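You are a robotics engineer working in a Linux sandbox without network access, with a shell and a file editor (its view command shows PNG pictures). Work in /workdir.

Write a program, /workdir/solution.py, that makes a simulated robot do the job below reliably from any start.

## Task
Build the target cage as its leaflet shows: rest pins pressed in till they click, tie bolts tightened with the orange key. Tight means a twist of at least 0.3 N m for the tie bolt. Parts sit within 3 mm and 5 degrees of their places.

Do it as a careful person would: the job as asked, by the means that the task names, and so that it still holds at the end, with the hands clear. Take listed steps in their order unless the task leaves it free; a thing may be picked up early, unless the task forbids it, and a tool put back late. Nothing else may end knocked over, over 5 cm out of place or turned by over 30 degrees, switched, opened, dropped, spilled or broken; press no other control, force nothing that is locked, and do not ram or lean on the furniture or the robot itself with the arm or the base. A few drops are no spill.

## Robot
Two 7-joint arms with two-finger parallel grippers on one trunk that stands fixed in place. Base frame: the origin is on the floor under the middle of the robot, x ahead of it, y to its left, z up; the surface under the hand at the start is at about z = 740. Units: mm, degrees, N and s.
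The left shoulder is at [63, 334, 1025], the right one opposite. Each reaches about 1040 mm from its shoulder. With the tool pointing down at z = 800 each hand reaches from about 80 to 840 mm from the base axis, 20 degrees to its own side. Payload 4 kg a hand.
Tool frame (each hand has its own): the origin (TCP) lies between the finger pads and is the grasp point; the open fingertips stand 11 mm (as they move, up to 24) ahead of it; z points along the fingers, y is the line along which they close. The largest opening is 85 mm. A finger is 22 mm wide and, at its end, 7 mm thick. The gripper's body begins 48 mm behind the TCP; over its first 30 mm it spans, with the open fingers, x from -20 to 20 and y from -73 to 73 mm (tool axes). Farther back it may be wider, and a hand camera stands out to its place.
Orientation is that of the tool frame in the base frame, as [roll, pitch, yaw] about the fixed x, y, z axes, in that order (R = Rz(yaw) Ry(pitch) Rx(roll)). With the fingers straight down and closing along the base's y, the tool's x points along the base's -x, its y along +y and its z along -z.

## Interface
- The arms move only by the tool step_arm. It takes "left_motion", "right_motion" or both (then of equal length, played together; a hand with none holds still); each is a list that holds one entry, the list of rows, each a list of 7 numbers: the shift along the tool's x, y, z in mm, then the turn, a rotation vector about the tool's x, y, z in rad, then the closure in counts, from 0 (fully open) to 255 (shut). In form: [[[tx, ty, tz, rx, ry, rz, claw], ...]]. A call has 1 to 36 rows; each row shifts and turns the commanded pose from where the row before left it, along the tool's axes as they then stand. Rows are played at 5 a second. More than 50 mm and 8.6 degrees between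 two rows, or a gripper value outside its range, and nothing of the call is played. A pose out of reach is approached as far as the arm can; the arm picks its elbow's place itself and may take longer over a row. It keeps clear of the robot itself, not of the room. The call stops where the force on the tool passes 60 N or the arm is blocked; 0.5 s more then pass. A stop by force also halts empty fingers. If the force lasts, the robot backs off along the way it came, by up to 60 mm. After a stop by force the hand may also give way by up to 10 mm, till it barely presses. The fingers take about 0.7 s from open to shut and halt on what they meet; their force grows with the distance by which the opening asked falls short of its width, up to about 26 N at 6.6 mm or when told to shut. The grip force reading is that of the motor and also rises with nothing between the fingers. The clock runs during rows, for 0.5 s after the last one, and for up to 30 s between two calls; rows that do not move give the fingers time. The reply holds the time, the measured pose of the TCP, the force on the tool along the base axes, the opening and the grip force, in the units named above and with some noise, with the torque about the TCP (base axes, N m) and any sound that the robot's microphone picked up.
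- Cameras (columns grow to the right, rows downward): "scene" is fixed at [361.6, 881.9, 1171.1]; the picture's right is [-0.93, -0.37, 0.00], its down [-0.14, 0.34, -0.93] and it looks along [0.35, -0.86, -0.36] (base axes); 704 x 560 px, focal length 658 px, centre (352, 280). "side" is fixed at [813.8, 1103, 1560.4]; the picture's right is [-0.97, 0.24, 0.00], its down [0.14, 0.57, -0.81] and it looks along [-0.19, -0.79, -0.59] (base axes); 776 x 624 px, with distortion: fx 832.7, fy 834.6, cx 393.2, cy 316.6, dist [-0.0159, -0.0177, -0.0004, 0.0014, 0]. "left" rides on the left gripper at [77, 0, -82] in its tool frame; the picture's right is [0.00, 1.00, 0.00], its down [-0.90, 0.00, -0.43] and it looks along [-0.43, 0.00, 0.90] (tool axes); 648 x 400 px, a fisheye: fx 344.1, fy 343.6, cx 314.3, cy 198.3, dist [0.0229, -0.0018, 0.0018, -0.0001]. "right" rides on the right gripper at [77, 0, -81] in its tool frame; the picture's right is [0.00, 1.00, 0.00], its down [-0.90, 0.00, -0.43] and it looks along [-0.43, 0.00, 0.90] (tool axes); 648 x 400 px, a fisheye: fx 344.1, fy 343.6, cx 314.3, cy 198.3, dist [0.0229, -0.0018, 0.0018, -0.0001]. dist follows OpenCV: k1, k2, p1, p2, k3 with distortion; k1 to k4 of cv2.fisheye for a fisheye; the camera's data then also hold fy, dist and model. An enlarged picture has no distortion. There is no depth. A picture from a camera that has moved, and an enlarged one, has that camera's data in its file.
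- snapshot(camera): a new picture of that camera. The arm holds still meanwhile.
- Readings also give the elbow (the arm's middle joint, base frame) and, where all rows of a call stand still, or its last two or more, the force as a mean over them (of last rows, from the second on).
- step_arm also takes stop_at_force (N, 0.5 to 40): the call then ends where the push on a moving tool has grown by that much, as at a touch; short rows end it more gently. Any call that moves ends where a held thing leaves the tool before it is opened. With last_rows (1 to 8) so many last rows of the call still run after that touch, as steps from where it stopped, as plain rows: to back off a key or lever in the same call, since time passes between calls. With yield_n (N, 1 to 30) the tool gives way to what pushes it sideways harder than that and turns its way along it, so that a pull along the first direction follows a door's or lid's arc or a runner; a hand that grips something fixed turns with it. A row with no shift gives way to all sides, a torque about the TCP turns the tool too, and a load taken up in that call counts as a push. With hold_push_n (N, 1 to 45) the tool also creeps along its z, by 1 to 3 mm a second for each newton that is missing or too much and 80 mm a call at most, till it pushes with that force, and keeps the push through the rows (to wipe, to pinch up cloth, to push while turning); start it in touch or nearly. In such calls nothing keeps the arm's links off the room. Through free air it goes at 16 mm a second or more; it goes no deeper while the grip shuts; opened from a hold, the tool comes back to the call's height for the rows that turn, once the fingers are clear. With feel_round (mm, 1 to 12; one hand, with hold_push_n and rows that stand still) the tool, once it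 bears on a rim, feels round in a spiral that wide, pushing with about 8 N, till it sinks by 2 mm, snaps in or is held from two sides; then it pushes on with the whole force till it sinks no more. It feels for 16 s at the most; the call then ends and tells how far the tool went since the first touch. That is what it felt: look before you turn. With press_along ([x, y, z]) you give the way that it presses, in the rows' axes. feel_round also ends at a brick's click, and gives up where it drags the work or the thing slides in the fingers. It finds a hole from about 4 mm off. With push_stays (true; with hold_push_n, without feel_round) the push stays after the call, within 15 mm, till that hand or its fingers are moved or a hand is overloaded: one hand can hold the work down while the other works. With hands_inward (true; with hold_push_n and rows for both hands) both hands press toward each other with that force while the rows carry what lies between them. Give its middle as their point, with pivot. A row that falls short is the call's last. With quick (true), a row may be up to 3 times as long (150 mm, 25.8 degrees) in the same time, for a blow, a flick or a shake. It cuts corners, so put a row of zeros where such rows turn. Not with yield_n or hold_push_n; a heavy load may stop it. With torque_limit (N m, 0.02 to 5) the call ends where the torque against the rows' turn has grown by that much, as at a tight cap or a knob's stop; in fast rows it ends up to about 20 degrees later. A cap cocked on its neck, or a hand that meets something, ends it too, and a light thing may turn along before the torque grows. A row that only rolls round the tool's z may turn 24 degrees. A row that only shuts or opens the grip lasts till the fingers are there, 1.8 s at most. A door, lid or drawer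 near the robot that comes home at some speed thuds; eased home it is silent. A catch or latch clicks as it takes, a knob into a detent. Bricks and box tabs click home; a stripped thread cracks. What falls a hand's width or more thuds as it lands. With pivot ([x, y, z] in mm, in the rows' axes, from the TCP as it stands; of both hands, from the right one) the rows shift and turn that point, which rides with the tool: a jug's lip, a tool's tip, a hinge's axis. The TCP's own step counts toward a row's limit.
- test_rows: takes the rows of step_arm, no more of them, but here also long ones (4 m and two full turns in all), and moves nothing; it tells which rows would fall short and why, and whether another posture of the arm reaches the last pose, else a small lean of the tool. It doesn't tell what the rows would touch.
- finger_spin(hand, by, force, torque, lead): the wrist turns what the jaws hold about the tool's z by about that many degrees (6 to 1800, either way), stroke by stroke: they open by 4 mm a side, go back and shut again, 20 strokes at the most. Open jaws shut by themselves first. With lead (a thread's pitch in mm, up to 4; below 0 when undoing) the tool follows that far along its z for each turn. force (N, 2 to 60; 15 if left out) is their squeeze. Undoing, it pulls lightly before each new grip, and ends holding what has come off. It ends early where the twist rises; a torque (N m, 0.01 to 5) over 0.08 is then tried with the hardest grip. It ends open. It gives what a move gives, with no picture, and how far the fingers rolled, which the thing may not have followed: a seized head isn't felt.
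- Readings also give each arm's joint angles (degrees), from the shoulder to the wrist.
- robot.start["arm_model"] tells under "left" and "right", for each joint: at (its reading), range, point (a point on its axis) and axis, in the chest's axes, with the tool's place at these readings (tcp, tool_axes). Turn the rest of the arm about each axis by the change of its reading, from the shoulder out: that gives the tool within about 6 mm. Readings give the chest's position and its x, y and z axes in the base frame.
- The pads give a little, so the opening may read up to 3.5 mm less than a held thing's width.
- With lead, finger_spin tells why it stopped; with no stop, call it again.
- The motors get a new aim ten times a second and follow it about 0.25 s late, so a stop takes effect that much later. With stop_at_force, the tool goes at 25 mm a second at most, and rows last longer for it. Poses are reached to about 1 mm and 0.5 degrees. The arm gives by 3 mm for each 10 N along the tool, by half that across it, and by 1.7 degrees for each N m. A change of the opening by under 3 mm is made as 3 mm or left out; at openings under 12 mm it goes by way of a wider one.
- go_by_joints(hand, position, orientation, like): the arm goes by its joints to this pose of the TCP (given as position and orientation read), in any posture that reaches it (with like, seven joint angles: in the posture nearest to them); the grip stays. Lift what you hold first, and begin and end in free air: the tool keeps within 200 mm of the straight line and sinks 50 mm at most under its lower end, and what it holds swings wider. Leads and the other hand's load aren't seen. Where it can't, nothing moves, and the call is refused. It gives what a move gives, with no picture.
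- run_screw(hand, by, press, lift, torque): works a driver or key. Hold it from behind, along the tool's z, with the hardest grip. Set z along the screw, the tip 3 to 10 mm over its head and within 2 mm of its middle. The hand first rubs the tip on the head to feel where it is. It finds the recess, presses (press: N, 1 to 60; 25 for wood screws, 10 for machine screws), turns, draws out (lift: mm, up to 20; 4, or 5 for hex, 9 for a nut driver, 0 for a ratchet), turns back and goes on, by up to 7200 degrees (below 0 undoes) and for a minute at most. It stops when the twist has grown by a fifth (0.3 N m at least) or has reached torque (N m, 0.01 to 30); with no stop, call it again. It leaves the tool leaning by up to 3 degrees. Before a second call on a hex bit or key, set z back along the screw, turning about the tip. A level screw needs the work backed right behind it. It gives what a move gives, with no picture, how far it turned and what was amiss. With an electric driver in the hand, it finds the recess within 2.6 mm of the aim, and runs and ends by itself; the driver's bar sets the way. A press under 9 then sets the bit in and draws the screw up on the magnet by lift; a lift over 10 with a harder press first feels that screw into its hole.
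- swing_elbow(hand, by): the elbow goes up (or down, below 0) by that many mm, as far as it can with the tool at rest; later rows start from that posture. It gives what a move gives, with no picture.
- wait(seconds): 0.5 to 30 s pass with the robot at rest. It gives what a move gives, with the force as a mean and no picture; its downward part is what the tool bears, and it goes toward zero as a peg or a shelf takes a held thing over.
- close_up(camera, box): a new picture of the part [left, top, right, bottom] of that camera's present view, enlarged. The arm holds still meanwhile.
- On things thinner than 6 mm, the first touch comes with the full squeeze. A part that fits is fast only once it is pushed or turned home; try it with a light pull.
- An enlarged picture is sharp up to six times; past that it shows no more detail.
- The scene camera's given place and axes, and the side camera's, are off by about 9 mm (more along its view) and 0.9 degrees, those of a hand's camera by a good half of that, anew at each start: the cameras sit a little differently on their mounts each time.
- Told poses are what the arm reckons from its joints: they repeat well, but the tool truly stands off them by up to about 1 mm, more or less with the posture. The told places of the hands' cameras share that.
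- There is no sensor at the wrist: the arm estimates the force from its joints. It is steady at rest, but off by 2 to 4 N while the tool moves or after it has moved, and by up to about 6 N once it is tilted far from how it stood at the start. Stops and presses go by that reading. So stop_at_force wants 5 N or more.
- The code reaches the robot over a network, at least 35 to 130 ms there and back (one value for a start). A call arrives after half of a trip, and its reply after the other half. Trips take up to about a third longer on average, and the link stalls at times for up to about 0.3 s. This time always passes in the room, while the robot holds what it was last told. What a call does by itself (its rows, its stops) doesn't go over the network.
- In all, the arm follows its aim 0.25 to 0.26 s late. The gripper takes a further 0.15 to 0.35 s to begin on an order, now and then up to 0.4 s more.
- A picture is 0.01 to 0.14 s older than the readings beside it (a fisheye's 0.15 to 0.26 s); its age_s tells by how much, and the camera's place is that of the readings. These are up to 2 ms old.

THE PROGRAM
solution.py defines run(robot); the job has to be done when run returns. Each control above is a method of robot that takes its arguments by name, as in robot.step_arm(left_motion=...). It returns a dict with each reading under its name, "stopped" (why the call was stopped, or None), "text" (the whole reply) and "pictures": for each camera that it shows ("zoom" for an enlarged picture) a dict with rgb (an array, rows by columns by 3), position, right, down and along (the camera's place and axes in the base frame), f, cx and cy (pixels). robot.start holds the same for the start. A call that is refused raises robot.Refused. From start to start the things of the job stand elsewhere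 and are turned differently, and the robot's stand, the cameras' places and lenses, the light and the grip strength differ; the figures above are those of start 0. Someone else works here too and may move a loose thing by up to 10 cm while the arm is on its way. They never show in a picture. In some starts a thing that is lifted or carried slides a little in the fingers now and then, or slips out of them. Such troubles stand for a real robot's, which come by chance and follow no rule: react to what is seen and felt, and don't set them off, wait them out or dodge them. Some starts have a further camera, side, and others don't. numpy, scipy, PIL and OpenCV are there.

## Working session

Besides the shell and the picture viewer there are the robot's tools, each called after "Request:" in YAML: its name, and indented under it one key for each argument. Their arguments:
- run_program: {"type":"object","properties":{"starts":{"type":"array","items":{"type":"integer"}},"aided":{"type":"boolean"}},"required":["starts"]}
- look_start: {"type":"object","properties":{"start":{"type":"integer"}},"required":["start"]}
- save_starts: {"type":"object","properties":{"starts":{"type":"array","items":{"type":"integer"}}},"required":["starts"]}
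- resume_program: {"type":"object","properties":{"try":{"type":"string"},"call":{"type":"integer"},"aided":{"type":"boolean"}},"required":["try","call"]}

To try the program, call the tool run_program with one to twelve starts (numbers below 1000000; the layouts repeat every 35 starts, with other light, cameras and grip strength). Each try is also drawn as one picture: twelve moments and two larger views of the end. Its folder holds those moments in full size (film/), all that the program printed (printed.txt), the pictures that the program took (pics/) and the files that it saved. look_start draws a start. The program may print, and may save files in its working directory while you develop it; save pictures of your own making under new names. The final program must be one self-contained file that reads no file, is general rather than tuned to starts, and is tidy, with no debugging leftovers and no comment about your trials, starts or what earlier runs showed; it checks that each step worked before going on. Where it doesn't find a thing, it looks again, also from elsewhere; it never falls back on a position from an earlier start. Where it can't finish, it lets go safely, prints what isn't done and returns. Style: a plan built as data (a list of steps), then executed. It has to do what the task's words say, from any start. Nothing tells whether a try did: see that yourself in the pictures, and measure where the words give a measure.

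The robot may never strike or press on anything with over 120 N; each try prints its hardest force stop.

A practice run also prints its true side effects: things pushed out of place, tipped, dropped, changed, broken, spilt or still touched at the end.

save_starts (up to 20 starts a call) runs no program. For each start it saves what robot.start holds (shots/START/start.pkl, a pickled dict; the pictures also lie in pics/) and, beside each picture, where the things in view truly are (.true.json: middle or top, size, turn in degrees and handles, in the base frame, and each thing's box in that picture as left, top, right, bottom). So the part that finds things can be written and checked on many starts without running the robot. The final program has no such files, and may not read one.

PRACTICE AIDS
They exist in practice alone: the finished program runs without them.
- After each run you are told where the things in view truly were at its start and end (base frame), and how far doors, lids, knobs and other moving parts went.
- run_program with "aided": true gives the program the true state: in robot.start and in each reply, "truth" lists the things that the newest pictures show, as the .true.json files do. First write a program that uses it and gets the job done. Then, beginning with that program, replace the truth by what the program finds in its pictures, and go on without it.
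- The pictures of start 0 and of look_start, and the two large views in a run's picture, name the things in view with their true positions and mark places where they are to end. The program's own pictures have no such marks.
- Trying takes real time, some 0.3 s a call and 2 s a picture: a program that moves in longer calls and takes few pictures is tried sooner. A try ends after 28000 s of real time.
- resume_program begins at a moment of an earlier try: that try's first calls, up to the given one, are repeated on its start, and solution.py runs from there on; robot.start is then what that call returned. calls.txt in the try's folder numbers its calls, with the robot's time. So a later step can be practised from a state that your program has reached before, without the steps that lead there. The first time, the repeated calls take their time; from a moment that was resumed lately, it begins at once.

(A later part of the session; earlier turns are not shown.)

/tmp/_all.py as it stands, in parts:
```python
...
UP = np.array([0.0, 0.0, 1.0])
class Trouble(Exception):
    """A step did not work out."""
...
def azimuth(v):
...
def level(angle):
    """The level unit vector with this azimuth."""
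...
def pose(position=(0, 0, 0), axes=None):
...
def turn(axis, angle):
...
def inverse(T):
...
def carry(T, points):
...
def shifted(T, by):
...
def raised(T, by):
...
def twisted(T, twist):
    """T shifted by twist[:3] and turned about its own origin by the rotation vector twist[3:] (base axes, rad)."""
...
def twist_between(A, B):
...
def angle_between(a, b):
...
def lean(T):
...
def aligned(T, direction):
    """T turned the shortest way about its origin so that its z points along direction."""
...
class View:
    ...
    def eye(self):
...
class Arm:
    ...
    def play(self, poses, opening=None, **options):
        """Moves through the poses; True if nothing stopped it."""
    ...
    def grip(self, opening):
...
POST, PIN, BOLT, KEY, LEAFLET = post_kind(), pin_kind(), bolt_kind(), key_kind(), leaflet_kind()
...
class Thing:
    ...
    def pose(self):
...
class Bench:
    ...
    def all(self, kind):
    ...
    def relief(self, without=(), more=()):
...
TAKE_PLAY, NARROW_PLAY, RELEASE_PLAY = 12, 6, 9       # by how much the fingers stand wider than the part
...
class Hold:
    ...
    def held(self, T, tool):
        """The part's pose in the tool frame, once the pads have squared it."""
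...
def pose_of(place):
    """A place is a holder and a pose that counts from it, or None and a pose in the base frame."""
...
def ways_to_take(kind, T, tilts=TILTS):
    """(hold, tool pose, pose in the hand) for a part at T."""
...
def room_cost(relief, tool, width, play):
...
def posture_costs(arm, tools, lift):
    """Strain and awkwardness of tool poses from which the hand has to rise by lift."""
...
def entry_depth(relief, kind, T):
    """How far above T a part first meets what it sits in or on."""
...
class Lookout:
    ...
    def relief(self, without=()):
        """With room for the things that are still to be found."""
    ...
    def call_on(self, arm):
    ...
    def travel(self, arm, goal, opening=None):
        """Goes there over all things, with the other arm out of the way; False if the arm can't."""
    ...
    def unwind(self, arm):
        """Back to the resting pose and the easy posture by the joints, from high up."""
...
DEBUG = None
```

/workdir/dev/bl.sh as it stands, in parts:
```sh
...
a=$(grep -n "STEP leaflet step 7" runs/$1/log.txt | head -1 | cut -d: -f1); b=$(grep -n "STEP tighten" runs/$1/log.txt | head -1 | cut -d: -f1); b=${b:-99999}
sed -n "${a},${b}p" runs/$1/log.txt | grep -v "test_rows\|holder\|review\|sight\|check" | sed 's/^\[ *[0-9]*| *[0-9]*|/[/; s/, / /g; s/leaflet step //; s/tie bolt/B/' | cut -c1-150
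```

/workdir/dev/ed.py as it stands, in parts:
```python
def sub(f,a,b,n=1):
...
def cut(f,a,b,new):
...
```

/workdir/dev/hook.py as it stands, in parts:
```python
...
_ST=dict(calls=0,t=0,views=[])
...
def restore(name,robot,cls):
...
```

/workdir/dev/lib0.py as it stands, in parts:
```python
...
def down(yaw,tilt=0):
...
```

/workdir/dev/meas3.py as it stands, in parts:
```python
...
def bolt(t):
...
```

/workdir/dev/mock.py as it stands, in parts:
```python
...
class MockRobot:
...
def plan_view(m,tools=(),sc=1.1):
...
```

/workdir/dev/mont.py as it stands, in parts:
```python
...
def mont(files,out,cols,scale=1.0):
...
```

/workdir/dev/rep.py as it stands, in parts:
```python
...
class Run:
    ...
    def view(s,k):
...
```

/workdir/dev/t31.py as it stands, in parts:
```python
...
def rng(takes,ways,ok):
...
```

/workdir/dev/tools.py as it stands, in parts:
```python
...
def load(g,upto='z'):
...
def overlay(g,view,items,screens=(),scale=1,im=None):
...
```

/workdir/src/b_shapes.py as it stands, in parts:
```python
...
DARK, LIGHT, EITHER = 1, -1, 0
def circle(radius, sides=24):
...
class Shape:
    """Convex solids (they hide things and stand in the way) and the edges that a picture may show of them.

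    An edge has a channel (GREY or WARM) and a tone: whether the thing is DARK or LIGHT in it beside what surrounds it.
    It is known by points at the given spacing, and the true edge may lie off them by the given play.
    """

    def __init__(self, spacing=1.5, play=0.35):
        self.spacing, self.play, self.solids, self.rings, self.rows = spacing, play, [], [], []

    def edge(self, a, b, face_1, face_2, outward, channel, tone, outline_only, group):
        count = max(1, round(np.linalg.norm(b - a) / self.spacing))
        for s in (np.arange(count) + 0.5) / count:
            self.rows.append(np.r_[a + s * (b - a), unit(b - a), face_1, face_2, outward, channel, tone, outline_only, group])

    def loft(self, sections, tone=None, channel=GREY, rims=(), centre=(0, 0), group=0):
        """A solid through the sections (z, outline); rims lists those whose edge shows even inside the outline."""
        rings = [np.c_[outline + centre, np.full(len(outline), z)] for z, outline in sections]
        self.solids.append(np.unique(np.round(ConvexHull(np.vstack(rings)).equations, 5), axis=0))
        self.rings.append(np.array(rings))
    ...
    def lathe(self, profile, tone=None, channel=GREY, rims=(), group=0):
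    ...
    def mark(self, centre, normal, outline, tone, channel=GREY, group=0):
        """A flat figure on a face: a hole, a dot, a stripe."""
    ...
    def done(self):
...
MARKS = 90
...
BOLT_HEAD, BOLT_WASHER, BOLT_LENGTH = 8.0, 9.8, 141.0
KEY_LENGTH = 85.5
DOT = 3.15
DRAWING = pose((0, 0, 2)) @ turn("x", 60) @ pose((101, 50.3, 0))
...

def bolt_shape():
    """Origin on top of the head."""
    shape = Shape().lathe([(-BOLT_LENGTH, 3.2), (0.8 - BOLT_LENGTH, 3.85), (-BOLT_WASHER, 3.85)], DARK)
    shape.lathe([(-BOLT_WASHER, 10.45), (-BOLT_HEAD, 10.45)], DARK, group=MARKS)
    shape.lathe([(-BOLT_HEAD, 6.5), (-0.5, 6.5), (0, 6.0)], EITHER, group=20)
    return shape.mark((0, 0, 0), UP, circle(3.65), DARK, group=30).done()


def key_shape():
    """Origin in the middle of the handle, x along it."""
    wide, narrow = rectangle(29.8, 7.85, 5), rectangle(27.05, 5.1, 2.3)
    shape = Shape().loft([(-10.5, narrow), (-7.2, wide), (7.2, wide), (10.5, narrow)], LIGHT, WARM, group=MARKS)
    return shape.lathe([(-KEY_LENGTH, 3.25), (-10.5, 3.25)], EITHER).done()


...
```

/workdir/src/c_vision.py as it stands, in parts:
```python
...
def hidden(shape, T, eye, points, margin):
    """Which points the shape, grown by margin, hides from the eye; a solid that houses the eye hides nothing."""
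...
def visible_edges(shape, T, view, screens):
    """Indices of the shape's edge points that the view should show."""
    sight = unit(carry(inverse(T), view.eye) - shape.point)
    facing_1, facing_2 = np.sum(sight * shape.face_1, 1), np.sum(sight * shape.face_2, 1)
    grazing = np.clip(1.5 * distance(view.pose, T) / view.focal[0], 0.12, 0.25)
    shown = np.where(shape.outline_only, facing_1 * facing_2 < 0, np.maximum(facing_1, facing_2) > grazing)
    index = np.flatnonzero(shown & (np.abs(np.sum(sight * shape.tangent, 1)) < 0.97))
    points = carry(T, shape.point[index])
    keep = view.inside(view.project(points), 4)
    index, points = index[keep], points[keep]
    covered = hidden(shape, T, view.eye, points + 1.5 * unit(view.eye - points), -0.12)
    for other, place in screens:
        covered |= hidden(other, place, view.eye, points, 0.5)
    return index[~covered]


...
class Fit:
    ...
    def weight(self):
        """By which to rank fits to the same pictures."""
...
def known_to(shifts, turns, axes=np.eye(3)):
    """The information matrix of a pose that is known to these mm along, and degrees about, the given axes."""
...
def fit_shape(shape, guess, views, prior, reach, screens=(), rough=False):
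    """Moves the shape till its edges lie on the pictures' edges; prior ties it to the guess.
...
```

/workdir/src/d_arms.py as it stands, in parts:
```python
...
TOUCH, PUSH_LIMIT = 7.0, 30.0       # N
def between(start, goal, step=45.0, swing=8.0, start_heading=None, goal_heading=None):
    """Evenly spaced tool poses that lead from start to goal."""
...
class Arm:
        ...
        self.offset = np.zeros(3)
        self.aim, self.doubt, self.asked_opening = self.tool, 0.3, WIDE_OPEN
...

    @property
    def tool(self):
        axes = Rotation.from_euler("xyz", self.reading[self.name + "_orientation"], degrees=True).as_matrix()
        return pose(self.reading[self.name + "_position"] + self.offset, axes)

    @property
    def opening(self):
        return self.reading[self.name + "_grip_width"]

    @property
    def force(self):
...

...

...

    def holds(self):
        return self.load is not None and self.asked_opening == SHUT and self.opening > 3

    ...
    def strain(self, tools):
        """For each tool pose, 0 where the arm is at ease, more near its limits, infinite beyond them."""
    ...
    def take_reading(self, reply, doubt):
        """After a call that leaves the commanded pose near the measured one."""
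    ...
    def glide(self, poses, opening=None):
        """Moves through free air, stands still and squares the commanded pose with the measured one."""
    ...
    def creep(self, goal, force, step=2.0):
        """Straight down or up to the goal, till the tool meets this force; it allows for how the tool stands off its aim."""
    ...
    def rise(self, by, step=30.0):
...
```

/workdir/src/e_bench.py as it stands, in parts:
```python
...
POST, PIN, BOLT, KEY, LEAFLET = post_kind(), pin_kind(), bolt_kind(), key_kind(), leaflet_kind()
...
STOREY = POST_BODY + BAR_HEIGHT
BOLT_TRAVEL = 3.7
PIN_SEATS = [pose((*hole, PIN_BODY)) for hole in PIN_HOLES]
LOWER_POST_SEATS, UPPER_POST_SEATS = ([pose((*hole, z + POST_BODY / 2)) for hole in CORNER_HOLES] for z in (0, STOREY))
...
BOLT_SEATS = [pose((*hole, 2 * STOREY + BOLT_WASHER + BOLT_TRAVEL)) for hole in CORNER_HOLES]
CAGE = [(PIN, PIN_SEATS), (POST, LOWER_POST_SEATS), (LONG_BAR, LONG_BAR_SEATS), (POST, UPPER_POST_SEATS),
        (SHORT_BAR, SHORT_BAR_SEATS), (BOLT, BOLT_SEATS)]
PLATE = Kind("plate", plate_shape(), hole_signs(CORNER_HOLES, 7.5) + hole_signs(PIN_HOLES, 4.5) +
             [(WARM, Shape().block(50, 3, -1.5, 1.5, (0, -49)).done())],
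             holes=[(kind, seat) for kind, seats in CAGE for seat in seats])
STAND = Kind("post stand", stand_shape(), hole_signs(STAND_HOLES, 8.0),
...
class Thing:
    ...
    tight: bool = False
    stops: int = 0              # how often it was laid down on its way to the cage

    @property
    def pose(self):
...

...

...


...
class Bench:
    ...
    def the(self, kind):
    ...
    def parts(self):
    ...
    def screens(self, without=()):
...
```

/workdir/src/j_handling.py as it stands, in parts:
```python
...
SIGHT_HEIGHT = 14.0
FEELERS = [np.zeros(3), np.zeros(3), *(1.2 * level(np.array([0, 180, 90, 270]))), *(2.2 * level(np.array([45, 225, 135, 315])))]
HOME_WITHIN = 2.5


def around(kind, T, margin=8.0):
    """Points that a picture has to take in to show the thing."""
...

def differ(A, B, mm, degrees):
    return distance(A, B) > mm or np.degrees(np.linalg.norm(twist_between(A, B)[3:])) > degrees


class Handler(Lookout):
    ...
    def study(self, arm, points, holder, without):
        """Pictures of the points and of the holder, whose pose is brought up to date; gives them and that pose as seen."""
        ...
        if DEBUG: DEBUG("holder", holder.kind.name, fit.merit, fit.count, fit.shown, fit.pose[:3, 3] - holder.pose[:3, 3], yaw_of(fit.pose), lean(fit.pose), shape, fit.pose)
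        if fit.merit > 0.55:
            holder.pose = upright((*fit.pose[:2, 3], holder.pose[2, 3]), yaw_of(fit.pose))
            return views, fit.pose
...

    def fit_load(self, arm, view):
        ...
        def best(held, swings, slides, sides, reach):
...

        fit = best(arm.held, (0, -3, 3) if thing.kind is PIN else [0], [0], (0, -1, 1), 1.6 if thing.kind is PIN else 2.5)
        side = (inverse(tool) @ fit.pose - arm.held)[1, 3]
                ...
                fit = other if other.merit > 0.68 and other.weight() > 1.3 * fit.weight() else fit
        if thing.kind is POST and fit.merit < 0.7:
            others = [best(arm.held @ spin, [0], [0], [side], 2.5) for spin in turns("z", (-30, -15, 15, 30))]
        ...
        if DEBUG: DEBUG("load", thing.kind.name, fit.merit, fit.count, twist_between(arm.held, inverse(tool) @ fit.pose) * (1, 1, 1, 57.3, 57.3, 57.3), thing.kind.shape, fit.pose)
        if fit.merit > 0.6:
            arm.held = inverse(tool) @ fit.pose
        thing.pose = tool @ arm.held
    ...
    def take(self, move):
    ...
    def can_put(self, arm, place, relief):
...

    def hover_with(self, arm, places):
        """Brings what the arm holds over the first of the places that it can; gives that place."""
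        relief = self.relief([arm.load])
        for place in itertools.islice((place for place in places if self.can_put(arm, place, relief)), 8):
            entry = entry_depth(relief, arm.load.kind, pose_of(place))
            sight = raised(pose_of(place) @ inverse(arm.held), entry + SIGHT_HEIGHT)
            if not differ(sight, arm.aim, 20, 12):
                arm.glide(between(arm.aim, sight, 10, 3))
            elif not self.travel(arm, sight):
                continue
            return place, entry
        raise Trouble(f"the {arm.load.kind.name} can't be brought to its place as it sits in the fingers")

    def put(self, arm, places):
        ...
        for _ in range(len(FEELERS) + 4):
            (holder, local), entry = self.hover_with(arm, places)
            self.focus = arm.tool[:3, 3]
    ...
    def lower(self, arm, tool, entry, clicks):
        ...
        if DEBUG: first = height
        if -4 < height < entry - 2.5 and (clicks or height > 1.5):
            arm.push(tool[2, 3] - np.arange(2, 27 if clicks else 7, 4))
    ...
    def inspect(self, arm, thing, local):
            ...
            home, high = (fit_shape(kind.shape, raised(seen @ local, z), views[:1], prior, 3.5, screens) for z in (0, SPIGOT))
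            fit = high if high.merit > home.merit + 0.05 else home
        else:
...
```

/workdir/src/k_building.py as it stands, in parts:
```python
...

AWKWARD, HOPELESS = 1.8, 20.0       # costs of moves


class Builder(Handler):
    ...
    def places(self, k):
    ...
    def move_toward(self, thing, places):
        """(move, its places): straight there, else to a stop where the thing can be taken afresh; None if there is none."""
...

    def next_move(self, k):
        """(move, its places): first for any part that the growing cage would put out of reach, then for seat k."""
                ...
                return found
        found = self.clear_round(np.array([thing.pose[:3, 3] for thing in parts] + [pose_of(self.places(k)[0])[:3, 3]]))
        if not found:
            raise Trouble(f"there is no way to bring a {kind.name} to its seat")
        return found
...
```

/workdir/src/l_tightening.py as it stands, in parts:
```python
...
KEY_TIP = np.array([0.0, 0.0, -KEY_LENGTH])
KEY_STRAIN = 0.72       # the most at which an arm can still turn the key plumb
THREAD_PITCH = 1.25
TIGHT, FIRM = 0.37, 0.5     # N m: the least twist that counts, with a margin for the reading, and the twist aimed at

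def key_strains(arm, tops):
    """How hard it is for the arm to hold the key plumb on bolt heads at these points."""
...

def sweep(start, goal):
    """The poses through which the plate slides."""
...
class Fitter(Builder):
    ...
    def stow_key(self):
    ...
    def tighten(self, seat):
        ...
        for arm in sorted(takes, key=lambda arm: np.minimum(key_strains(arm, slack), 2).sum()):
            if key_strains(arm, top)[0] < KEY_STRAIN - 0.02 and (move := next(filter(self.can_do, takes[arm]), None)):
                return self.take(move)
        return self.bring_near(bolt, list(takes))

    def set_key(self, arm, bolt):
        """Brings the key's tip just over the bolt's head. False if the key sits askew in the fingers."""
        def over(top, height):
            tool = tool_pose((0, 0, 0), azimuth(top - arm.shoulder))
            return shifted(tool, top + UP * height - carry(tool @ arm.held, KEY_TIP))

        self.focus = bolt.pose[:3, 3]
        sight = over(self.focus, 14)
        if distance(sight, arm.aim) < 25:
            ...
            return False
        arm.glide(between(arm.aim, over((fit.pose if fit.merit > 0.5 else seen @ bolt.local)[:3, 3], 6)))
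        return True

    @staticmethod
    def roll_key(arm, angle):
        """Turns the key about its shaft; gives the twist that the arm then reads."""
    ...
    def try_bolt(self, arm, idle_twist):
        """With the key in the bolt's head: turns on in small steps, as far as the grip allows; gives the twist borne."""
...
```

```bash
cd /workdir; grep -h "unwind\|no swing" runs/023_start*/log.txt | awk '{print}' | sed 's/^\[ *[0-9]*| *[0-9]*|/[/' | grep -v "|t[0-9]|\|t1[0-9]|" | cut -c1-120 | head -40; grep -n "go_by" runs/023_start59/calls.txt | cut -c1-260 | tail -4; grep -A2 "^55[67]\b" runs/023_start59/calls.txt | cut -c1-200; cat dev/t41.py; cat /tmp/o1
```

```text
[t3|c2|v-1] unwind right [4.5, 32.4, -37.0, 63.9, 18.9, 89.2, 142.7] [529.21, -123.55, 1070.07]
[t72|c54|v14] unwind left [26.4, 21.0, 15.3, 81.8, -162.7, -65.4, 115.6] [590.74, 297.4, 1070.15]
[t97|c66|v16] unwind right [99.5, 19.6, 92.4, 103.7, 146.4, -56.4, -146.8] [465.53, -98.42, 1070.08]
[t135|c80|v19] unwind right [19.0, 39.9, 19.2, 61.9, 122.1, -76.6, -89.2] [655.0, -14.66, 1070.13]
[t185|c104|v25] unwind left [26.0, 48.5, -28.2, 34.8, -138.7, -97.4, 97.5] [648.19, 60.23, 1069.73]
[t1460|c732|v176] unwind left [11.5, 39.8, 30.9, 47.8, -18.9, 91.7, 100.7] [658.59, 341.96, 1069.59]
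[t2|c2|v-1] unwind right [-35.6, 34.7, -79.5, 82.5, 34.1, 90.3, 138.5] [475.92, -262.7, 1069.98]
[t84|c62|v15] unwind right [95.6, 21.7, 97.7, 105.9, 142.8, -57.0, -143.0] [482.34, -150.28, 1066.24]
[t120|c78|v19] unwind right [33.9, 38.7, 28.8, 53.3, 143.1, -87.8, -100.5] [590.58, -15.77, 1066.28]
[t174|c103|v25] unwind left [30.5, 52.3, -27.7, 26.4, -140.1, -93.7, 121.1] [667.84, -11.14, 1067.31]
[t482|c365|v107] unwind left [-165.7, -29.9, -171.9, 65.7, -176.1, -66.3, 155.9] [670.58, 242.87, 1067.13]
[t766|c580|v160] unwind left [-149.6, -59.4, -92.1, 30.1, -82.9, 98.2, 29.9] [745.61, 93.82, 1067.28]
[t2|c2|v-1] unwind right [-26.3, 28.1, -61.8, 80.2, 24.6, 86.0, 145.8] [486.18, -242.22, 1070.0]
[t127|c73|v19] unwind right [49.1, 33.7, 53.0, 70.1, 133.4, -88.6, -88.4] [534.08, -40.67, 1069.3]
[t178|c97|v25] unwind left [41.9, 55.2, -6.8, 17.3, -154.0, -102.7, 106.5] [618.1, -48.56, 1069.91]
[t377|c238|v57] unwind right [1.3, 45.0, 93.6, 73.3, 133.4, -104.1, -140.8] [422.74, -636.03, 1080.06]
[t905|c651|v168] unwind right [6.5, 36.7, 22.8, 62.2, 132.2, -91.0, -77.1] [625.55, -197.09, 1069.93]
[t938|c668|v172] unwind right [2.8, 36.5, 15.0, 61.3, 136.6, -89.0, -79.7] [625.87, -197.05, 1069.87]
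[t970|c685|v176] unwind right [1.9, 36.4, 13.3, 61.3, 137.6, -88.6, -80.2] [625.57, -197.18, 1069.9]
[t2|c2|v-1] unwind right [-1.5, 30.7, -41.1, 68.1, 19.6, 87.7, 143.8] [522.36, -151.21, 1069.88]
[t73|c55|v14] unwind left [23.0, 22.9, 6.5, 78.7, -159.1, -67.2, 112.5] [604.06, 267.92, 1071.64]
[t97|c67|v16] unwind right [100.0, 19.6, 95.8, 104.9, 146.0, -56.5, -145.8] [469.44, -118.06, 1071.53]
[t150|c80|v19] unwind right [16.7, 39.2, 18.9, 63.1, 122.0, -76.2, -88.9] [662.63, -39.39, 1071.61]
[t620|c467|v118] unwind left [-133.0, -60.2, -77.4, 55.7, -74.2, 96.6, 10.4] [682.61, 141.48, 1071.51]
[t2|c2|v-1] unwind right [-14.2, 29.0, -51.7, 74.6, 22.4, 86.6, 144.8] [505.62, -200.87, 1070.05]
[t174|c94|v26] unwind right [1.0, 45.3, 93.6, 73.2, 133.1, -104.3, -140.6] [423.02, -636.01, 1079.7]
[t174|c95|v26] no swing None
[t476|c354|v90] unwind left [48.7, 52.8, -30.5, 43.1, -108.6, -79.6, 97.1] [621.07, -178.54, 1068.77]
[t0|c0|v-1] unwind right [13.7, 21.1, -25.1, 76.3, 8.9, 84.5, 141.8] [448.3, -102.2, 1079.4]
[t76|c55|v14] unwind left [24.8, 20.4, 8.3, 82.4, -159.0, -66.3, 112.1] [584.28, 272.06, 1069.45]
[t101|c67|v16] unwind right [106.1, 19.0, 100.5, 107.0, 146.7, -55.7, -145.5] [453.85, -115.2, 1069.5]
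[t212|c100|v25] unwind right [-1.3, 34.3, 73.0, 73.4, 147.4, -94.3, -151.7] [422.72, -635.97, 1079.9]
[t0|c0|v-1] unwind right [21.2, 22.6, -16.8, 77.4, 6.5, 80.9, 142.1] [452.7, -81.8, 1055.2]
[t110|c73|v19] unwind right [7.3, 39.3, 2.1, 61.6, 132.9, -70.8, -93.9] [672.69, -51.94, 1070.06]
[t182|c115|v28] unwind left [35.8, 35.8, 18.0, 66.1, -151.0, -84.8, 80.0] [604.62, 272.94, 1069.42]
[t763|c556|v140] unwind right [-1.6, 34.7, 73.4, 73.5, 146.8, -94.7, -151.3] [422.81, -636.07, 1079.7]
[t887|c596|v151] unwind right [-1.5, 34.6, 73.3, 73.4, 147.1, -94.6, -151.3] [422.74, -636.17, 1079.74]
[t2|c2|v-1] unwind right [-3.5, 29.4, -41.0, 70.0, 18.8, 87.1, 145.5] [517.66, -165.83, 1070.0]
[t84|c61|v15] unwind right [105.2, 19.6, 105.5, 108.4, 145.9, -56.8, -143.9] [459.15, -152.95, 1070.25]
[t198|c97|v25] unwind right [-1.3, 34.8, 73.8, 73.6, 146.8, -94.6, -151.0] [422.79, -635.94, 1079.63]
74:74 120.2 s go_by_joints
116:116 192.9 s go_by_joints
557:557 773.8 s go_by_joints
597:597 900.0 s go_by_joints
556 763.1 s test_rows
557 773.8 s go_by_joints
558 773.9 s test_rows
559 778.6 s step_arm
from rep import *
import sys
for d in sys.argv[1:]:
    D=glob.glob(f'/workdir/runs/{d}')[0]; last={}
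    for c in sorted(int(os.path.basename(f)[2:-4]) for f in glob.glob(D+'/ck*.pkl')):
        L=restore(D+f'/ck{c}.pkl',None,Fitter)
        for a in L.arms:
            j=np.array(a.reading[a.name+'_joint angles']); k=(j[5]<0,a.is_wound)
            if last.get(a.name)!=k: print(d,c,a.name,j.round().astype(int),a.aim[:3,3].round(),tool_angles(a.aim).round())
            last[a.name]=k
```

```bash
cd /workdir/dev; cat > t45.py <<'E'
from t31 import *
def last(d):
    m=restore(glob.glob(f'/workdir/runs/{d}')[0]+'/bench.pkl',MockRobot(),Mock); m.loud,m.n,m.slides,m.costs,m.bad_takes=2,0,[],[],[]; rep.DEBUG=None
    for a in m.arms: a.load=None; a.mock_width=20; a.play([a.rest],85); a.held=np.eye(4)
    return m
def why(m,th):
    b=m.bench; ways=ways_to_take(th.kind,th.pose); rel=b.relief([th]); takes=np.array([w[1] for w in ways]).reshape(-1,4,4); room=np.array([room_cost(rel,w[1],w[0].grip.width,NARROW_PLAY) for w in ways])
    print(th.kind.name,th.pose[:3,3].round(),'lean %.0f az %.0f'%(lean(th.pose),azimuth(th.pose[:3,2])),th.holder and th.holder.kind.name,'ways',len(ways)); print('  room',rng(takes,ways,np.isfinite(room)))
    for a in m.usable: print('  ',a.name,rng(takes,ways,np.isfinite(posture_costs(a,takes,45))))
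if __name__=='__main__':
    ims=[]
    for d,kind in (('023_start35',KEY),('023_start37',BOLT)):
        m=last(d); ims.append(plan_view(m,sc=.9))
        for th in m.bench.all(kind):
            if th.holder is None or kind is KEY: why(m,th)
    mont(ims,'/workdir/v/a.png',2,1)
E
python t45.py; cat /tmp/o1; pgrep -af t21
```

```text
key [764. 203. 750.] lean 116 az 23 None ways 25
  room {-158: (-15, 10), 22: (10, 15)}
   right {}
   left {-158: (-15, -5), 22: (5, 15)}
tie bolt [711. 121. 750.] lean 91 az 0 None ways 35
  room {}
   right {-179: (-35, -15), 1: (15, 45)}
   left {1: (-10, 45)}
```

View /workdir/v/a.png

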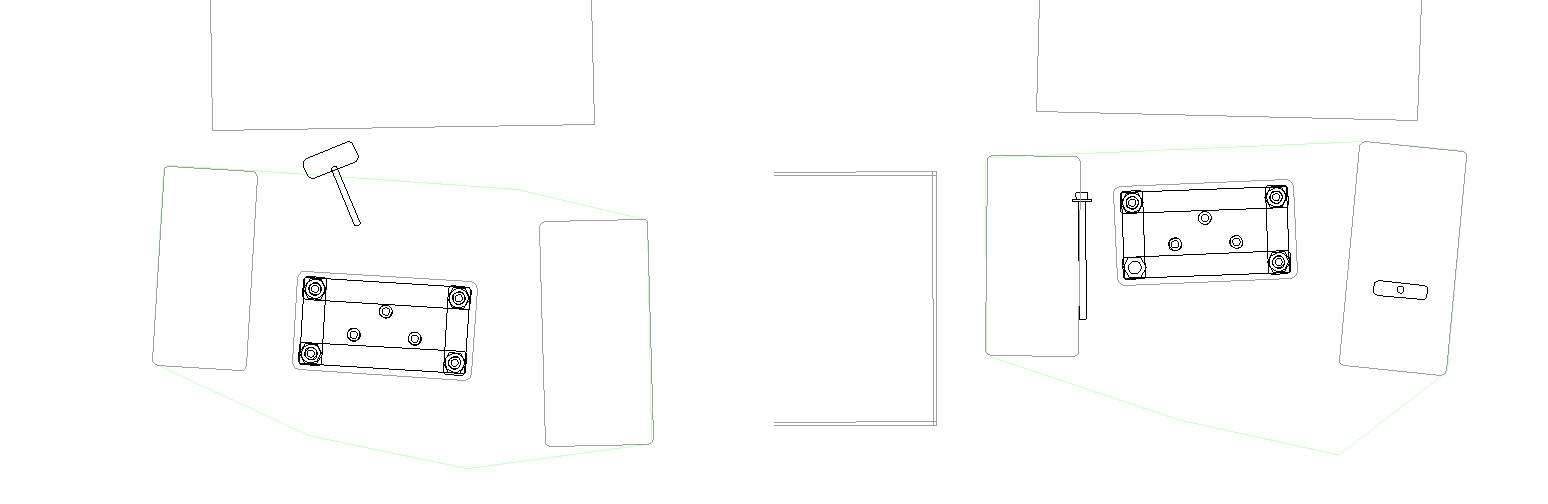

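```bash
cd /workdir; for f in runs/02[1-3]*/log.txt; do grep -n -B3 "left the tool\|leaves the tool\|has left\|slipped\|thud" $f | grep -v "test_rows\|holder" | sed "s#^[0-9]*.\[ *[0-9]*| *[0-9]*|#${f:5:11} [#" | cut -c1-190 | grep "take\|!\|TROUBLE"; done | head -40
```

```text
021_start33 [t961|c646|v133] take short bar left 10.0 0.93 181 [-1.43, 0.59, -0.42, -0.48, -0.19, 0.01] | err [-0.6, -1.0, -0.6] -90.0 0
021_start33 [t969|c652|v133]   ! step_arm None stopped in row 4 (left hand): the held thing left the tool; the commanded pose is now the measured one
021_start33 [t969|c652|v133] TROUBLE the left arm did not get through: stopped in row 4 (left hand): the held thing left the tool; the commanded pose is now the measured one
021_start33 [t1039|c709|v148] take tie bolt left 25.0 0.99 95 [-2.0, 0.74, 0.24, 0.27, 0.55, -0.02] | err [0.1, -0.8, 0.0] -89.0 0
021_start33 [t1045|c713|v148] TROUBLE the tie bolt does not come away: stopped in row 6 (left hand): the held thing left the tool; the commanded pose is now the measured one
021_start7/ [t557|c374|v77] take post right 10.0 0.96 190 [-2.23, 0.1, 0.29, 0.01, -0.04, 1.97] | err [-1.2, 1.7, -1.0] 4.0 0
021_start7/ [t566|c380|v77]   ! step_arm None stopped in row 4 (right hand): the held thing left the tool; the commanded pose is now the measured one
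021_start7/ [t566|c380|v77] TROUBLE the right arm did not get through: stopped in row 4 (right hand): the held thing left the tool; the commanded pose is now the measured one
023_start36 [t212|c125|v29] take rest pin left 25.0 0.82 38 [-0.59, -0.13, 0.03, -0.06, -0.56, 0.0]
023_start36 [t222|c131|v29]   ! step_arm None stopped in row 12 (left hand): the held thing left the tool; the commanded pose is now the measured one
023_start36 [t222|c131|v29] TROUBLE the left arm did not get through: stopped in row 12 (left hand): the held thing left the tool; the commanded pose is now the measured one
023_start36 [t578|c424|v121] take post left 25.0 0.87 88 [-2.8, -0.17, 0.18, 0.55, 0.67, -8.15] | err [-1.4, -0.7, -4.0] 93.0 0
023_start36 [t587|c430|v121]   ! step_arm None stopped in row 4 (left hand): the held thing left the tool; the commanded pose is now the measured one
023_start36 [t587|c430|v121] TROUBLE the left arm did not get through: stopped in row 4 (left hand): the held thing left the tool; the commanded pose is now the measured one
023_start36 [t845|c644|v177] take post right 15.0 0.89 178 [-0.78, -1.09, 0.44, -0.0, -0.01, 0.89] | err [-1.3, -1.1, -3.7] 154.0 0
023_start36 [t854|c650|v177]   ! step_arm None stopped in row 6 (right hand): the held thing left the tool; the commanded pose is now the measured one
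023_start36 [t854|c650|v177] TROUBLE the right arm did not get through: stopped in row 6 (right hand): the held thing left the tool; the commanded pose is now the measured one
023_start37 [t328|c215|v53] take post left -30.0 0.88 132 [-1.23, -0.48, 1.18, -0.57, -0.11, -0.03] | err [-0.5, -0.9, -0.1] 142.0 66
023_start37 [t340|c221|v53]   ! step_arm None stopped in row 17 (left hand): the held thing left the tool; the commanded pose is now the measured one
023_start37 [t340|c221|v53] TROUBLE the left arm did not get through: stopped in row 17 (left hand): the held thing left the tool; the commanded pose is now the measured one
023_start38 [t197|c106|v26] take post left 25.0 0.93 174 [1.66, -1.7, -4.58, -1.68, -2.27, -0.18] | err [1.1, -0.3, 1.8] -90.0 63
023_start38 [t209|c112|v26]   ! step_arm None stopped in row 13 (left hand): the held thing left the tool; the commanded pose is now the measured one
023_start38 [t209|c112|v26] TROUBLE the left arm did not get through: stopped in row 13 (left hand): the held thing left the tool; the commanded pose is now the measured one
023_start59 [t722|c533|v134] TROUBLE the tie bolt has left the fingers
```

```bash
cd /workdir/dev; cat /tmp/o1 | cut -c1-200; cat > p.py <<'E'
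from ed import *
f='b_shapes.py'
sub(f,"""    It is known by points at the given spacing, and the true edge may lie off them by the given play.
    \"\"\"

    def __init__(self, spacing=1.5, play=0.35):
        self.spacing, self.play, self.solids, self.rings, self.rows = spacing, play, [], [], []
""","""    It is known by points at the given spacing, and the true edge may lie off them by the given play.
    It is of no use where the line of sight runs along it to within end_on degrees.
    \"\"\"

    def __init__(self, spacing=1.5, play=0.35, end_on=14.0):
        self.spacing, self.play, self.end_on = spacing, play, end_on
        self.solids, self.rings, self.rows = [], [], []
""")
cut(f,"def bolt_shape():","def key_shape","""def bolt_shape(shank=DARK):
    \"\"\"Origin on top of the head.\"\"\"
    shape = Shape().lathe(SHANK, shank)
    shape.lathe([(-BOLT_WASHER, 10.45), (-BOLT_HEAD, 10.45)], DARK, group=MARKS)
    shape.lathe([(-BOLT_HEAD, 6.5), (-0.5, 6.5), (0, 6.0)], EITHER, group=20)
    return shape.mark((0, 0, 0), UP, circle(3.65), DARK, group=30).done()


def shank_shape():
    \"\"\"Of a bolt that is seen from behind its head; the rim of the tip counts as its mark.\"\"\"
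    shape = Shape(0.6, end_on=2.0).lathe(SHANK[1:], DARK, group=MARKS - 1)
    return shape.lathe([(-BOLT_WASHER, 11.0), (0, 11.0)]).done()


""")
sub(f,"KEY_LENGTH = 85.5\n","SHANK = [(-BOLT_LENGTH, 3.2), (0.8 - BOLT_LENGTH, 3.85), (-BOLT_WASHER, 3.85)]\nKEY_LENGTH = 85.5\n")
sub('c_vision.py',"< 0.97))","< np.cos(np.radians(shape.end_on))))")

f='j_handling.py'
sub(f,"def differ(A, B","""def fit_hanging_bolt(T, tool, view):
    \"\"\"The fit of a bolt that hangs by its head and is seen nearly end on: first the head, then the tip, if that shows.\"\"\"
    axes = tool[:3, :3]
    head = max((fit_shape(HEAD_SHAPE, shifted(T, axes @ (x, 0, z)), [view], known_to((2, 1, 2), (0.1,) * 3, axes), 2.0)
                for x, z in itertools.product((0, -2, 2, -4, 4), (0, 2.5))), key=Fit.weight)
    tips = [fit_shape(SHANK_SHAPE, twisted(head.pose, np.r_[0, 0, 0, np.radians(swing) * axes[:, 1]]), [view],
                      known_to((0.1,) * 3, (0.7,) * 3), 2.5) for swing in np.arange(-15, 15.1, 1.0)]
    tip = max(tips, key=lambda fit: fit.merit - angle_between(fit.pose[:3, 2], T[:3, 2]) / 100)
    if DEBUG: DEBUG("tip", head.merit, head.count, tip.support, tip.mark_support, tip.count, twist_between(inverse(tool) @ T, inverse(tool) @ tip.pose) * (1, 1, 1, 57.3, 57.3, 57.3))
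    if tip.merit > 0.75 and tip.mark_support > 0.7:
        head.pose, head.support = tip.pose, max(head.support, tip.support)
    return head


def side_step(bench, arm, sight):
    \"\"\"A shift from the sight by which the tip of a hanging bolt comes to be seen against a plain ground.\"\"\"
    eye, tip = (sight @ arm.mount)[:3, 3], carry(sight @ arm.held, (0, 0, -BOLT_LENGTH))
    rim = tip + 9 * level(np.arange(0.0, 360, 60))
    ground = eye + (rim - eye) * (bench.table + 1 - eye[2]) / (rim - eye)[:, 2:]

    def cost(step):
        clutter = sum(hidden(*body, eye + step, ground + step, 0).mean() for body in bench.screens([arm.load, bench.the(PLATE)]))
        return 3 * clutter + arm.strain(shifted(sight, step)[None])[0] + np.linalg.norm(step) / 40

    return min((length * level(angle) for length in (0, 28, 38) for angle in np.arange(0.0, 360, 30)), key=cost)


def differ(A, B""")
sub(f,"HOME_WITHIN = 2.5\n","HOME_WITHIN = 2.5\nHEAD_SHAPE, SHANK_SHAPE = bolt_shape(shank=None), shank_shape()\n")
cut(f,"        fit = best(arm.held, (0, -3, 3)","        if thing.kind is POST and","""        if arm.has_bolt_by_head:
            fit = fit_hanging_bolt(tool @ arm.held, tool, view)
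        else:
            fit = best(arm.held, [0], [0], (0, -1, 1), 1.6 if thing.kind is PIN else 2.5)
        side = (inverse(tool) @ fit.pose - arm.held)[1, 3]
        for doubtful, swings, slides in (({PIN: 0.6, BOLT: 0.0}.get(thing.kind, 0.82), (0, -6, 6), (0, -4, 4)),
                                         (0.6, range(-60, 61, 10), (0, -8, 8, -16, 16))):
            if fit.merit < doubtful:
                other = best(arm.held, swings, slides, [side], 4.0)
                fit = other if other.merit > 0.68 and other.weight() > 1.3 * fit.weight() else fit
""")
sub(f,"        if fit.merit > 0.6:\n            arm.held","        if fit.merit > 0.55:\n            arm.held")
cut(f,"    def hover_with(","        raise Trouble(f\"the {arm.load.kind.name} can't be brought","""    def hover_with(self, arm, places):
        \"\"\"Brings what the arm holds over the first of the places that it can; gives that place, its depth and the side step.\"\"\"
        relief = self.relief([arm.load])
        for place in itertools.islice((place for place in places if self.can_put(arm, place, relief)), 8):
            entry = entry_depth(relief, arm.load.kind, pose_of(place))
            sight = raised(pose_of(place) @ inverse(arm.held), entry + SIGHT_HEIGHT)
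            step = side_step(self.bench, arm, sight) if arm.has_bolt_by_head and place[0] else np.zeros(3)
            if not differ(sight, arm.aim, 45 if step.any() else 20, 12):
                arm.glide(between(arm.aim, shifted(sight, step), 15, 3))
            elif not self.travel(arm, shifted(sight, step)):
                continue
            return place, entry, step
""")
sub(f,"(holder, local), entry = self.hover_with(arm, places)","(holder, local), entry, step = self.hover_with(arm, places)")
sub(f,"""            if differ(raised(tool, entry + SIGHT_HEIGHT), arm.tool, 8, 2.5) or \\
                    not self.can_put(arm, (holder, local), self.relief([thing])):
                continue
""","""            sight = raised(tool, entry + SIGHT_HEIGHT)
            if differ(shifted(sight, step), arm.tool, 8, 2.5) or not self.can_put(arm, (holder, local), self.relief([thing])):
                continue
            if step.any():
                arm.play(between(arm.aim, sight, 15, 3))
""")
sub(f,"if -4 < height < entry - 2.5 and","if -4 < height < min(entry - 2.5, 9) and")
sub(f,"""            fit = high if high.merit > home.merit + 0.05 else home""","""            fit = high if high.merit > home.merit + 0.05 and kind is not BOLT else home""")
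sub('d_arms.py',"    def holds(self):","""    @property
    def is_flipped(self):
        \"\"\"Whether the wrist is bent the other way than in the easy posture.\"\"\"
        return self.reading[self.name + "_joint angles"][5] < 0

    @property
    def has_bolt_by_head(self):
        return self.load.kind is BOLT and np.linalg.norm(self.held[:3, 3]) < 32 and self.opening > 10

    def holds(self):""")

f='k_building.py'
sub(f,"""pose_of(self.places(k)[0])[:3, 3]]))
""","""pose_of(self.places(k)[0])[:3, 3]]))
        found = found or self.graze_leaflet(parts[0], self.places(k))
""")
sub(f,"    def next_move(self, k):","""    def graze_leaflet(self, thing, places):
        \"\"\"The last resort for a part that stands beside the leaflet: a move on which the hand may graze its edge.\"\"\"
        leaflet = self.bench.the(LEAFLET)
        leaflet.pose = leaflet.pose @ pose((-GRAZE * np.sign(carry(inverse(leaflet.pose), thing.pose[:3, 3])[0]), 0, 0))
        return self.move_toward(thing, places)

    def next_move(self, k):""")
sub(f,"# costs of moves\n","# costs of moves\nGRAZE = 5.0\n")

f='l_tightening.py'
sub(f,"""            if key_strains(arm, top)[0] < KEY_STRAIN - 0.02 and (move := next(filter(self.can_do, takes[arm]), None)):
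                return self.take(move)
""","""            if key_strains(arm, top)[0] < KEY_STRAIN - 0.02:
                self.call_on(arm)
                if arm.is_wound:
                    self.unwind(arm)
                if move := next(filter(self.can_do, takes[arm]), None):
                    return self.take(move)
""")
sub(f,"""        self.focus = bolt.pose[:3, 3]
        sight = over""","""        if arm.is_flipped:
            self.unwind(arm)
        self.focus = bolt.pose[:3, 3]
        sight = over""")
sub(f,"azimuth(top - arm.shoulder))\n            return shifted(tool, top","azimuth(top - arm.shoulder) + KEY_TURNS[bolt.misses % len(KEY_TURNS)])\n            return shifted(tool, top")
sub(f,"fit.pose if fit.merit > 0.5 else","fit.pose if fit.merit > 0.3 else")
sub(f,"THREAD_PITCH = 1.25\n","KEY_TURNS = (0, 30, -45)     # from straight ahead, for one try after another\nTHREAD_PITCH = 1.25\n")
sub(f,"TIGHT, FIRM = 0.37, 0.5     # N m: the least twist that counts, with a margin for the reading, and the twist aimed at","""TIGHT, FIRM = 0.36, 0.5     # N m: the least twist that counts, with a margin for the reading, and the twist aimed at
KEY_STIFFNESS, KEY_PLAY = 0.18, 6.0     # N m a degree; degrees""")
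cut(f,"    @staticmethod\n    def roll_key","",'''    def try_bolt(self, arm):
        """With the key in the bolt's head: turns on in small steps, as far as the grip allows; gives the twist borne."""
        arm.creep(raised(arm.aim, -10), TOUCH)
        opening, twists = arm.opening, [0.0] * 4
        for _ in range(25):
            arm.play([rolled(arm, 2.0)])
            twists.append(arm.twist)
            if DEBUG: DEBUG("roll", arm.twist, arm.opening - opening, arm.force, twist_between(arm.aim, arm.tool)[[2, 5]] * (1, 57.3), arm.reading[arm.name + "_joint angles"][6], arm.reading["stopped"] or "", arm.heard)
            if np.mean(twists[-2:]) > FIRM or arm.opening > opening + 1.5 or arm.reading["stopped"]:
                borne = np.mean(twists[-2:])
                break
        else:
            borne = np.mean(twists[-5:])
        wound_up = max(borne, twists[-1], 0) / KEY_STIFFNESS + 2.6 * max(arm.opening - opening - 0.3, 0)
        arm.play([rolled(arm, -share * (wound_up + KEY_PLAY / 2)) for share in (0.5, 1.0)])
        return borne

    def draw_key(self, arm, bolt):
        """Out of the bolt's head, rocking it so that it can't bind; a look then shows whether the cage has stayed down."""
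        start = arm.aim
        for middle in (0, -2.5, 2.5):
            arm.glide([raised(rolled(arm, middle + 2 * (-1) ** (k // 2)), 0.5 * k + 0.1 * max(k - 10, 0) ** 2) for k in range(18)])
            with contextlib.suppress(Trouble):
                return self.study(arm, around(KEY, arm.tool @ arm.held), bolt.holder, bolt)
            arm.creep(start, TOUCH)
        raise Trouble("the key does not come out of the bolt")

    def turn_key(self, arm, bolt):
        if not self.set_key(arm, bolt):
            return self.stow_key()
        reply = arm.take_reading(self.robot.run_screw(hand=arm.name, by=1500, press=10, lift=5, torque=0.45), 1.0)
        if DEBUG: DEBUG("screw", reply["text"].replace("\\n", " | "))
        if not arm.holds():
            raise Trouble("the key has left the fingers")
        sunk = reply.get("turned", 0) / 360 * THREAD_PITCH
        bolt.local = raised(bolt.local, -min(sunk, bolt.local[2, 3] - BOLT_SEATS[0][2, 3] + BOLT_TRAVEL))
        if reply["stopped"] and "no recess" not in reply["stopped"]:
            bolt.tight = self.try_bolt(arm) > TIGHT
            return self.draw_key(arm, bolt)
        arm.rise(12, 4)
        bolt.misses += bool(reply["stopped"])
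        if reply["stopped"] and bolt.misses % len(KEY_TURNS) == 0:
            raise Trouble("the key does not find the bolt's recess")
''')
sub(f,"def sweep(start","""def rolled(arm, angle):
    \"\"\"The arm's aim, turned about the shaft of the key that it holds.\"\"\"
    tip = pose(carry(arm.held, KEY_TIP))
    return arm.aim @ tip @ turn("z", angle) @ inverse(tip)


def sweep(start""")
sub('e_bench.py',"on its way to the cage\n","on its way to the cage\n    misses: int = 0             # how often the key did not find its recess\n")
sub('e_bench.py',"holes=[(kind, seat) for kind, seats in CAGE for seat in seats])","""holes=[(kind, seat) for kind, seats in CAGE for seat in seats] +
             [(KEY, raised(seat, KEY_LENGTH - RECESS - BOLT_TRAVEL / 2)) for seat in BOLT_SEATS])""")
sub('e_bench.py',"BOLT_TRAVEL = 3.7\n","BOLT_TRAVEL, RECESS = 3.7, 4.0\n")
E
python p.py; cat > t46.py <<'E'
from rep import *
from rep import _ST
import rep
ims=[]
for spec in sys.argv[1:]:
    name,ks=spec.split(':'); r=Run(name); fits=[f for f in _ST['fits'] if f[2]=='tie bolt' and f[1]=='load']
    for k in map(int,ks.split(',')):
        v=r.view(k); T=next(f[3] for f in fits if f[0]==k); T=aligned(T,UP)
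        print(name,k,np.linalg.norm((inverse(v.tool)@T)[:3,3]).round(),end=' '); f=fit_hanging_bolt(T,v.tool,v)
        im=overlay(v,[(HEAD_SHAPE,f.pose),(SHANK_SHAPE,f.pose)]); ims.append(cv2.resize(im,(648,648*im.shape[0]//im.shape[1]))[:500,120:540])
mont(ims,'/workdir/v/a.png',4,1)
E
python t46.py 023_start35:127,129,138,143 023_start38:125 023_start36:198,203 023_start44:126
```

```text
tray 0.90 297 020_start12 False {} 9s | posts []
tray 0.89 485 020_start18 False {} 9s | posts [(81, 2.8), (89, 2.6)]
tray 0.95 465 020_start2 False {'post': 1} 11s | 020_start2 True {} 11s | posts [(0, 1.2), (65, 0.4)]
tray 0.72 320 020_start25 False {} 10s | posts [(0, 2.0), (0, 3.8), (81, 2.0)]020_start28 False {'rack': 1, 'leaflet': 1, 'post stand': 1, '
tray': 1, 'key': 1, 'rest pin': 3, 'tie bolt': 4, 'long bar': 2, 'short bar': 2, 'post': 7} 11s | 020_start28 True {'rack': 1, 'leaflet': 1, 'post stand': 1, '
tray': 1, 'key': 1, 'rest pin': 2, 'tie bolt': 4, 'long bar': 2, 'short bar': 2, 'post': 6} 135s | posts [(0, 10.9), (0, 5.2)]
tray 0.94 429 020_start33 False {'post': 1} 11s | 020_start33 True {} 10s | posts [(0, 1.6), (0, 2.0), (89, 2.6)]
tray 0.97 448 020_start5 False {'post': 1} 12s | 020_start5 True {} 11s | posts [(70, 3.2)]
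tray 0.90 518 020_start6 False {'post': 1} 11s | 020_start6 True {} 11s | posts [(65, 0.8)]
tray 0.87 382 021_start24 False {} 13s | posts [(88, 1.0), (89, 2.2), (84, 3.2)]
tray 0.94 436 021_start3 False {'post': 1} 11s | 021_start3 True {} 12s | posts [(63, 2.5), (62, 1.6)]
tray 0.81 424 023_start36 False {} 10s | posts [(0, 3.6), (0, 3.8)]
tray 0.90 430 023_start59 False {} 14s | posts [(89, 0.7), (89, 1.6), (81, 2.5)]
tray 0.86 431 023_start68 False {} 11s | posts [(0, 1.2), (0, 1.2), (89, 1.1)]
tray 0.84 345 023_start69 False {} 11s | posts [(89, 0.6)]
tray 0.94 479 023_start37 False {'long bar': 1, 'post': 1} 15s | 023_start37 True {} 19s | posts [(0, 1.1), (64, 1.1)]
tray 0.94 415 023_start44 False {'post': 1} 12s | 023_start44 True {} 13s | posts [(0, 3.7), (68, 4.1)]
023_start35 127 20.0 [   1|   2|t1549|c799|v196] tip 0.9 54 0.57 0.55 141 [-0.63, -0.03, 1.18, -0.2, 2.23, -0.09]
023_start35 129 20.0 [   1|   2|t1549|c799|v196] tip 0.82 47 0.5 0.45 58 [-0.94, 0.05, 1.23, -0.47, -0.7, -0.23]
023_start35 138 20.0 [   2|   3|t1549|c799|v196] tip 0.78 40 0.49 0.77 117 [-2.81, 0.23, 3.29, -0.17, 2.17, -0.08]
023_start35 143 21.0 [   3|   4|t1549|c799|v196] tip 0.96 61 0.66 0.95 202 [-0.31, -0.02, 0.72, -0.21, 1.36, -0.08]
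023_start38 125 21.0 [   4|   4|t3094|c897|v212] tip 0.6 33 0.5 0.5 139 [-0.89, -0.7, 2.04, -0.26, 2.04, -0.12]
023_start36 198 21.0 [   4|   5|t1081|c808|v218] tip 0.89 47 0.0 0.0 0 [-1.33, 0.12, 1.95, 0.0, -0.0, 0.0]
023_start36 203 21.0 [   5|   6|t1081|c808|v218] tip 0.81 44 0.67 0.86 138 [-0.84, 0.3, 1.25, -0.08, 0.88, -0.04]
023_start44 126 20.0 [   6|   7|t2056|c707|v172] tip 0.93 52 0.77 0.21 189 [-0.91, -0.12, 1.19, 0.42, -4.24, 0.18]
```

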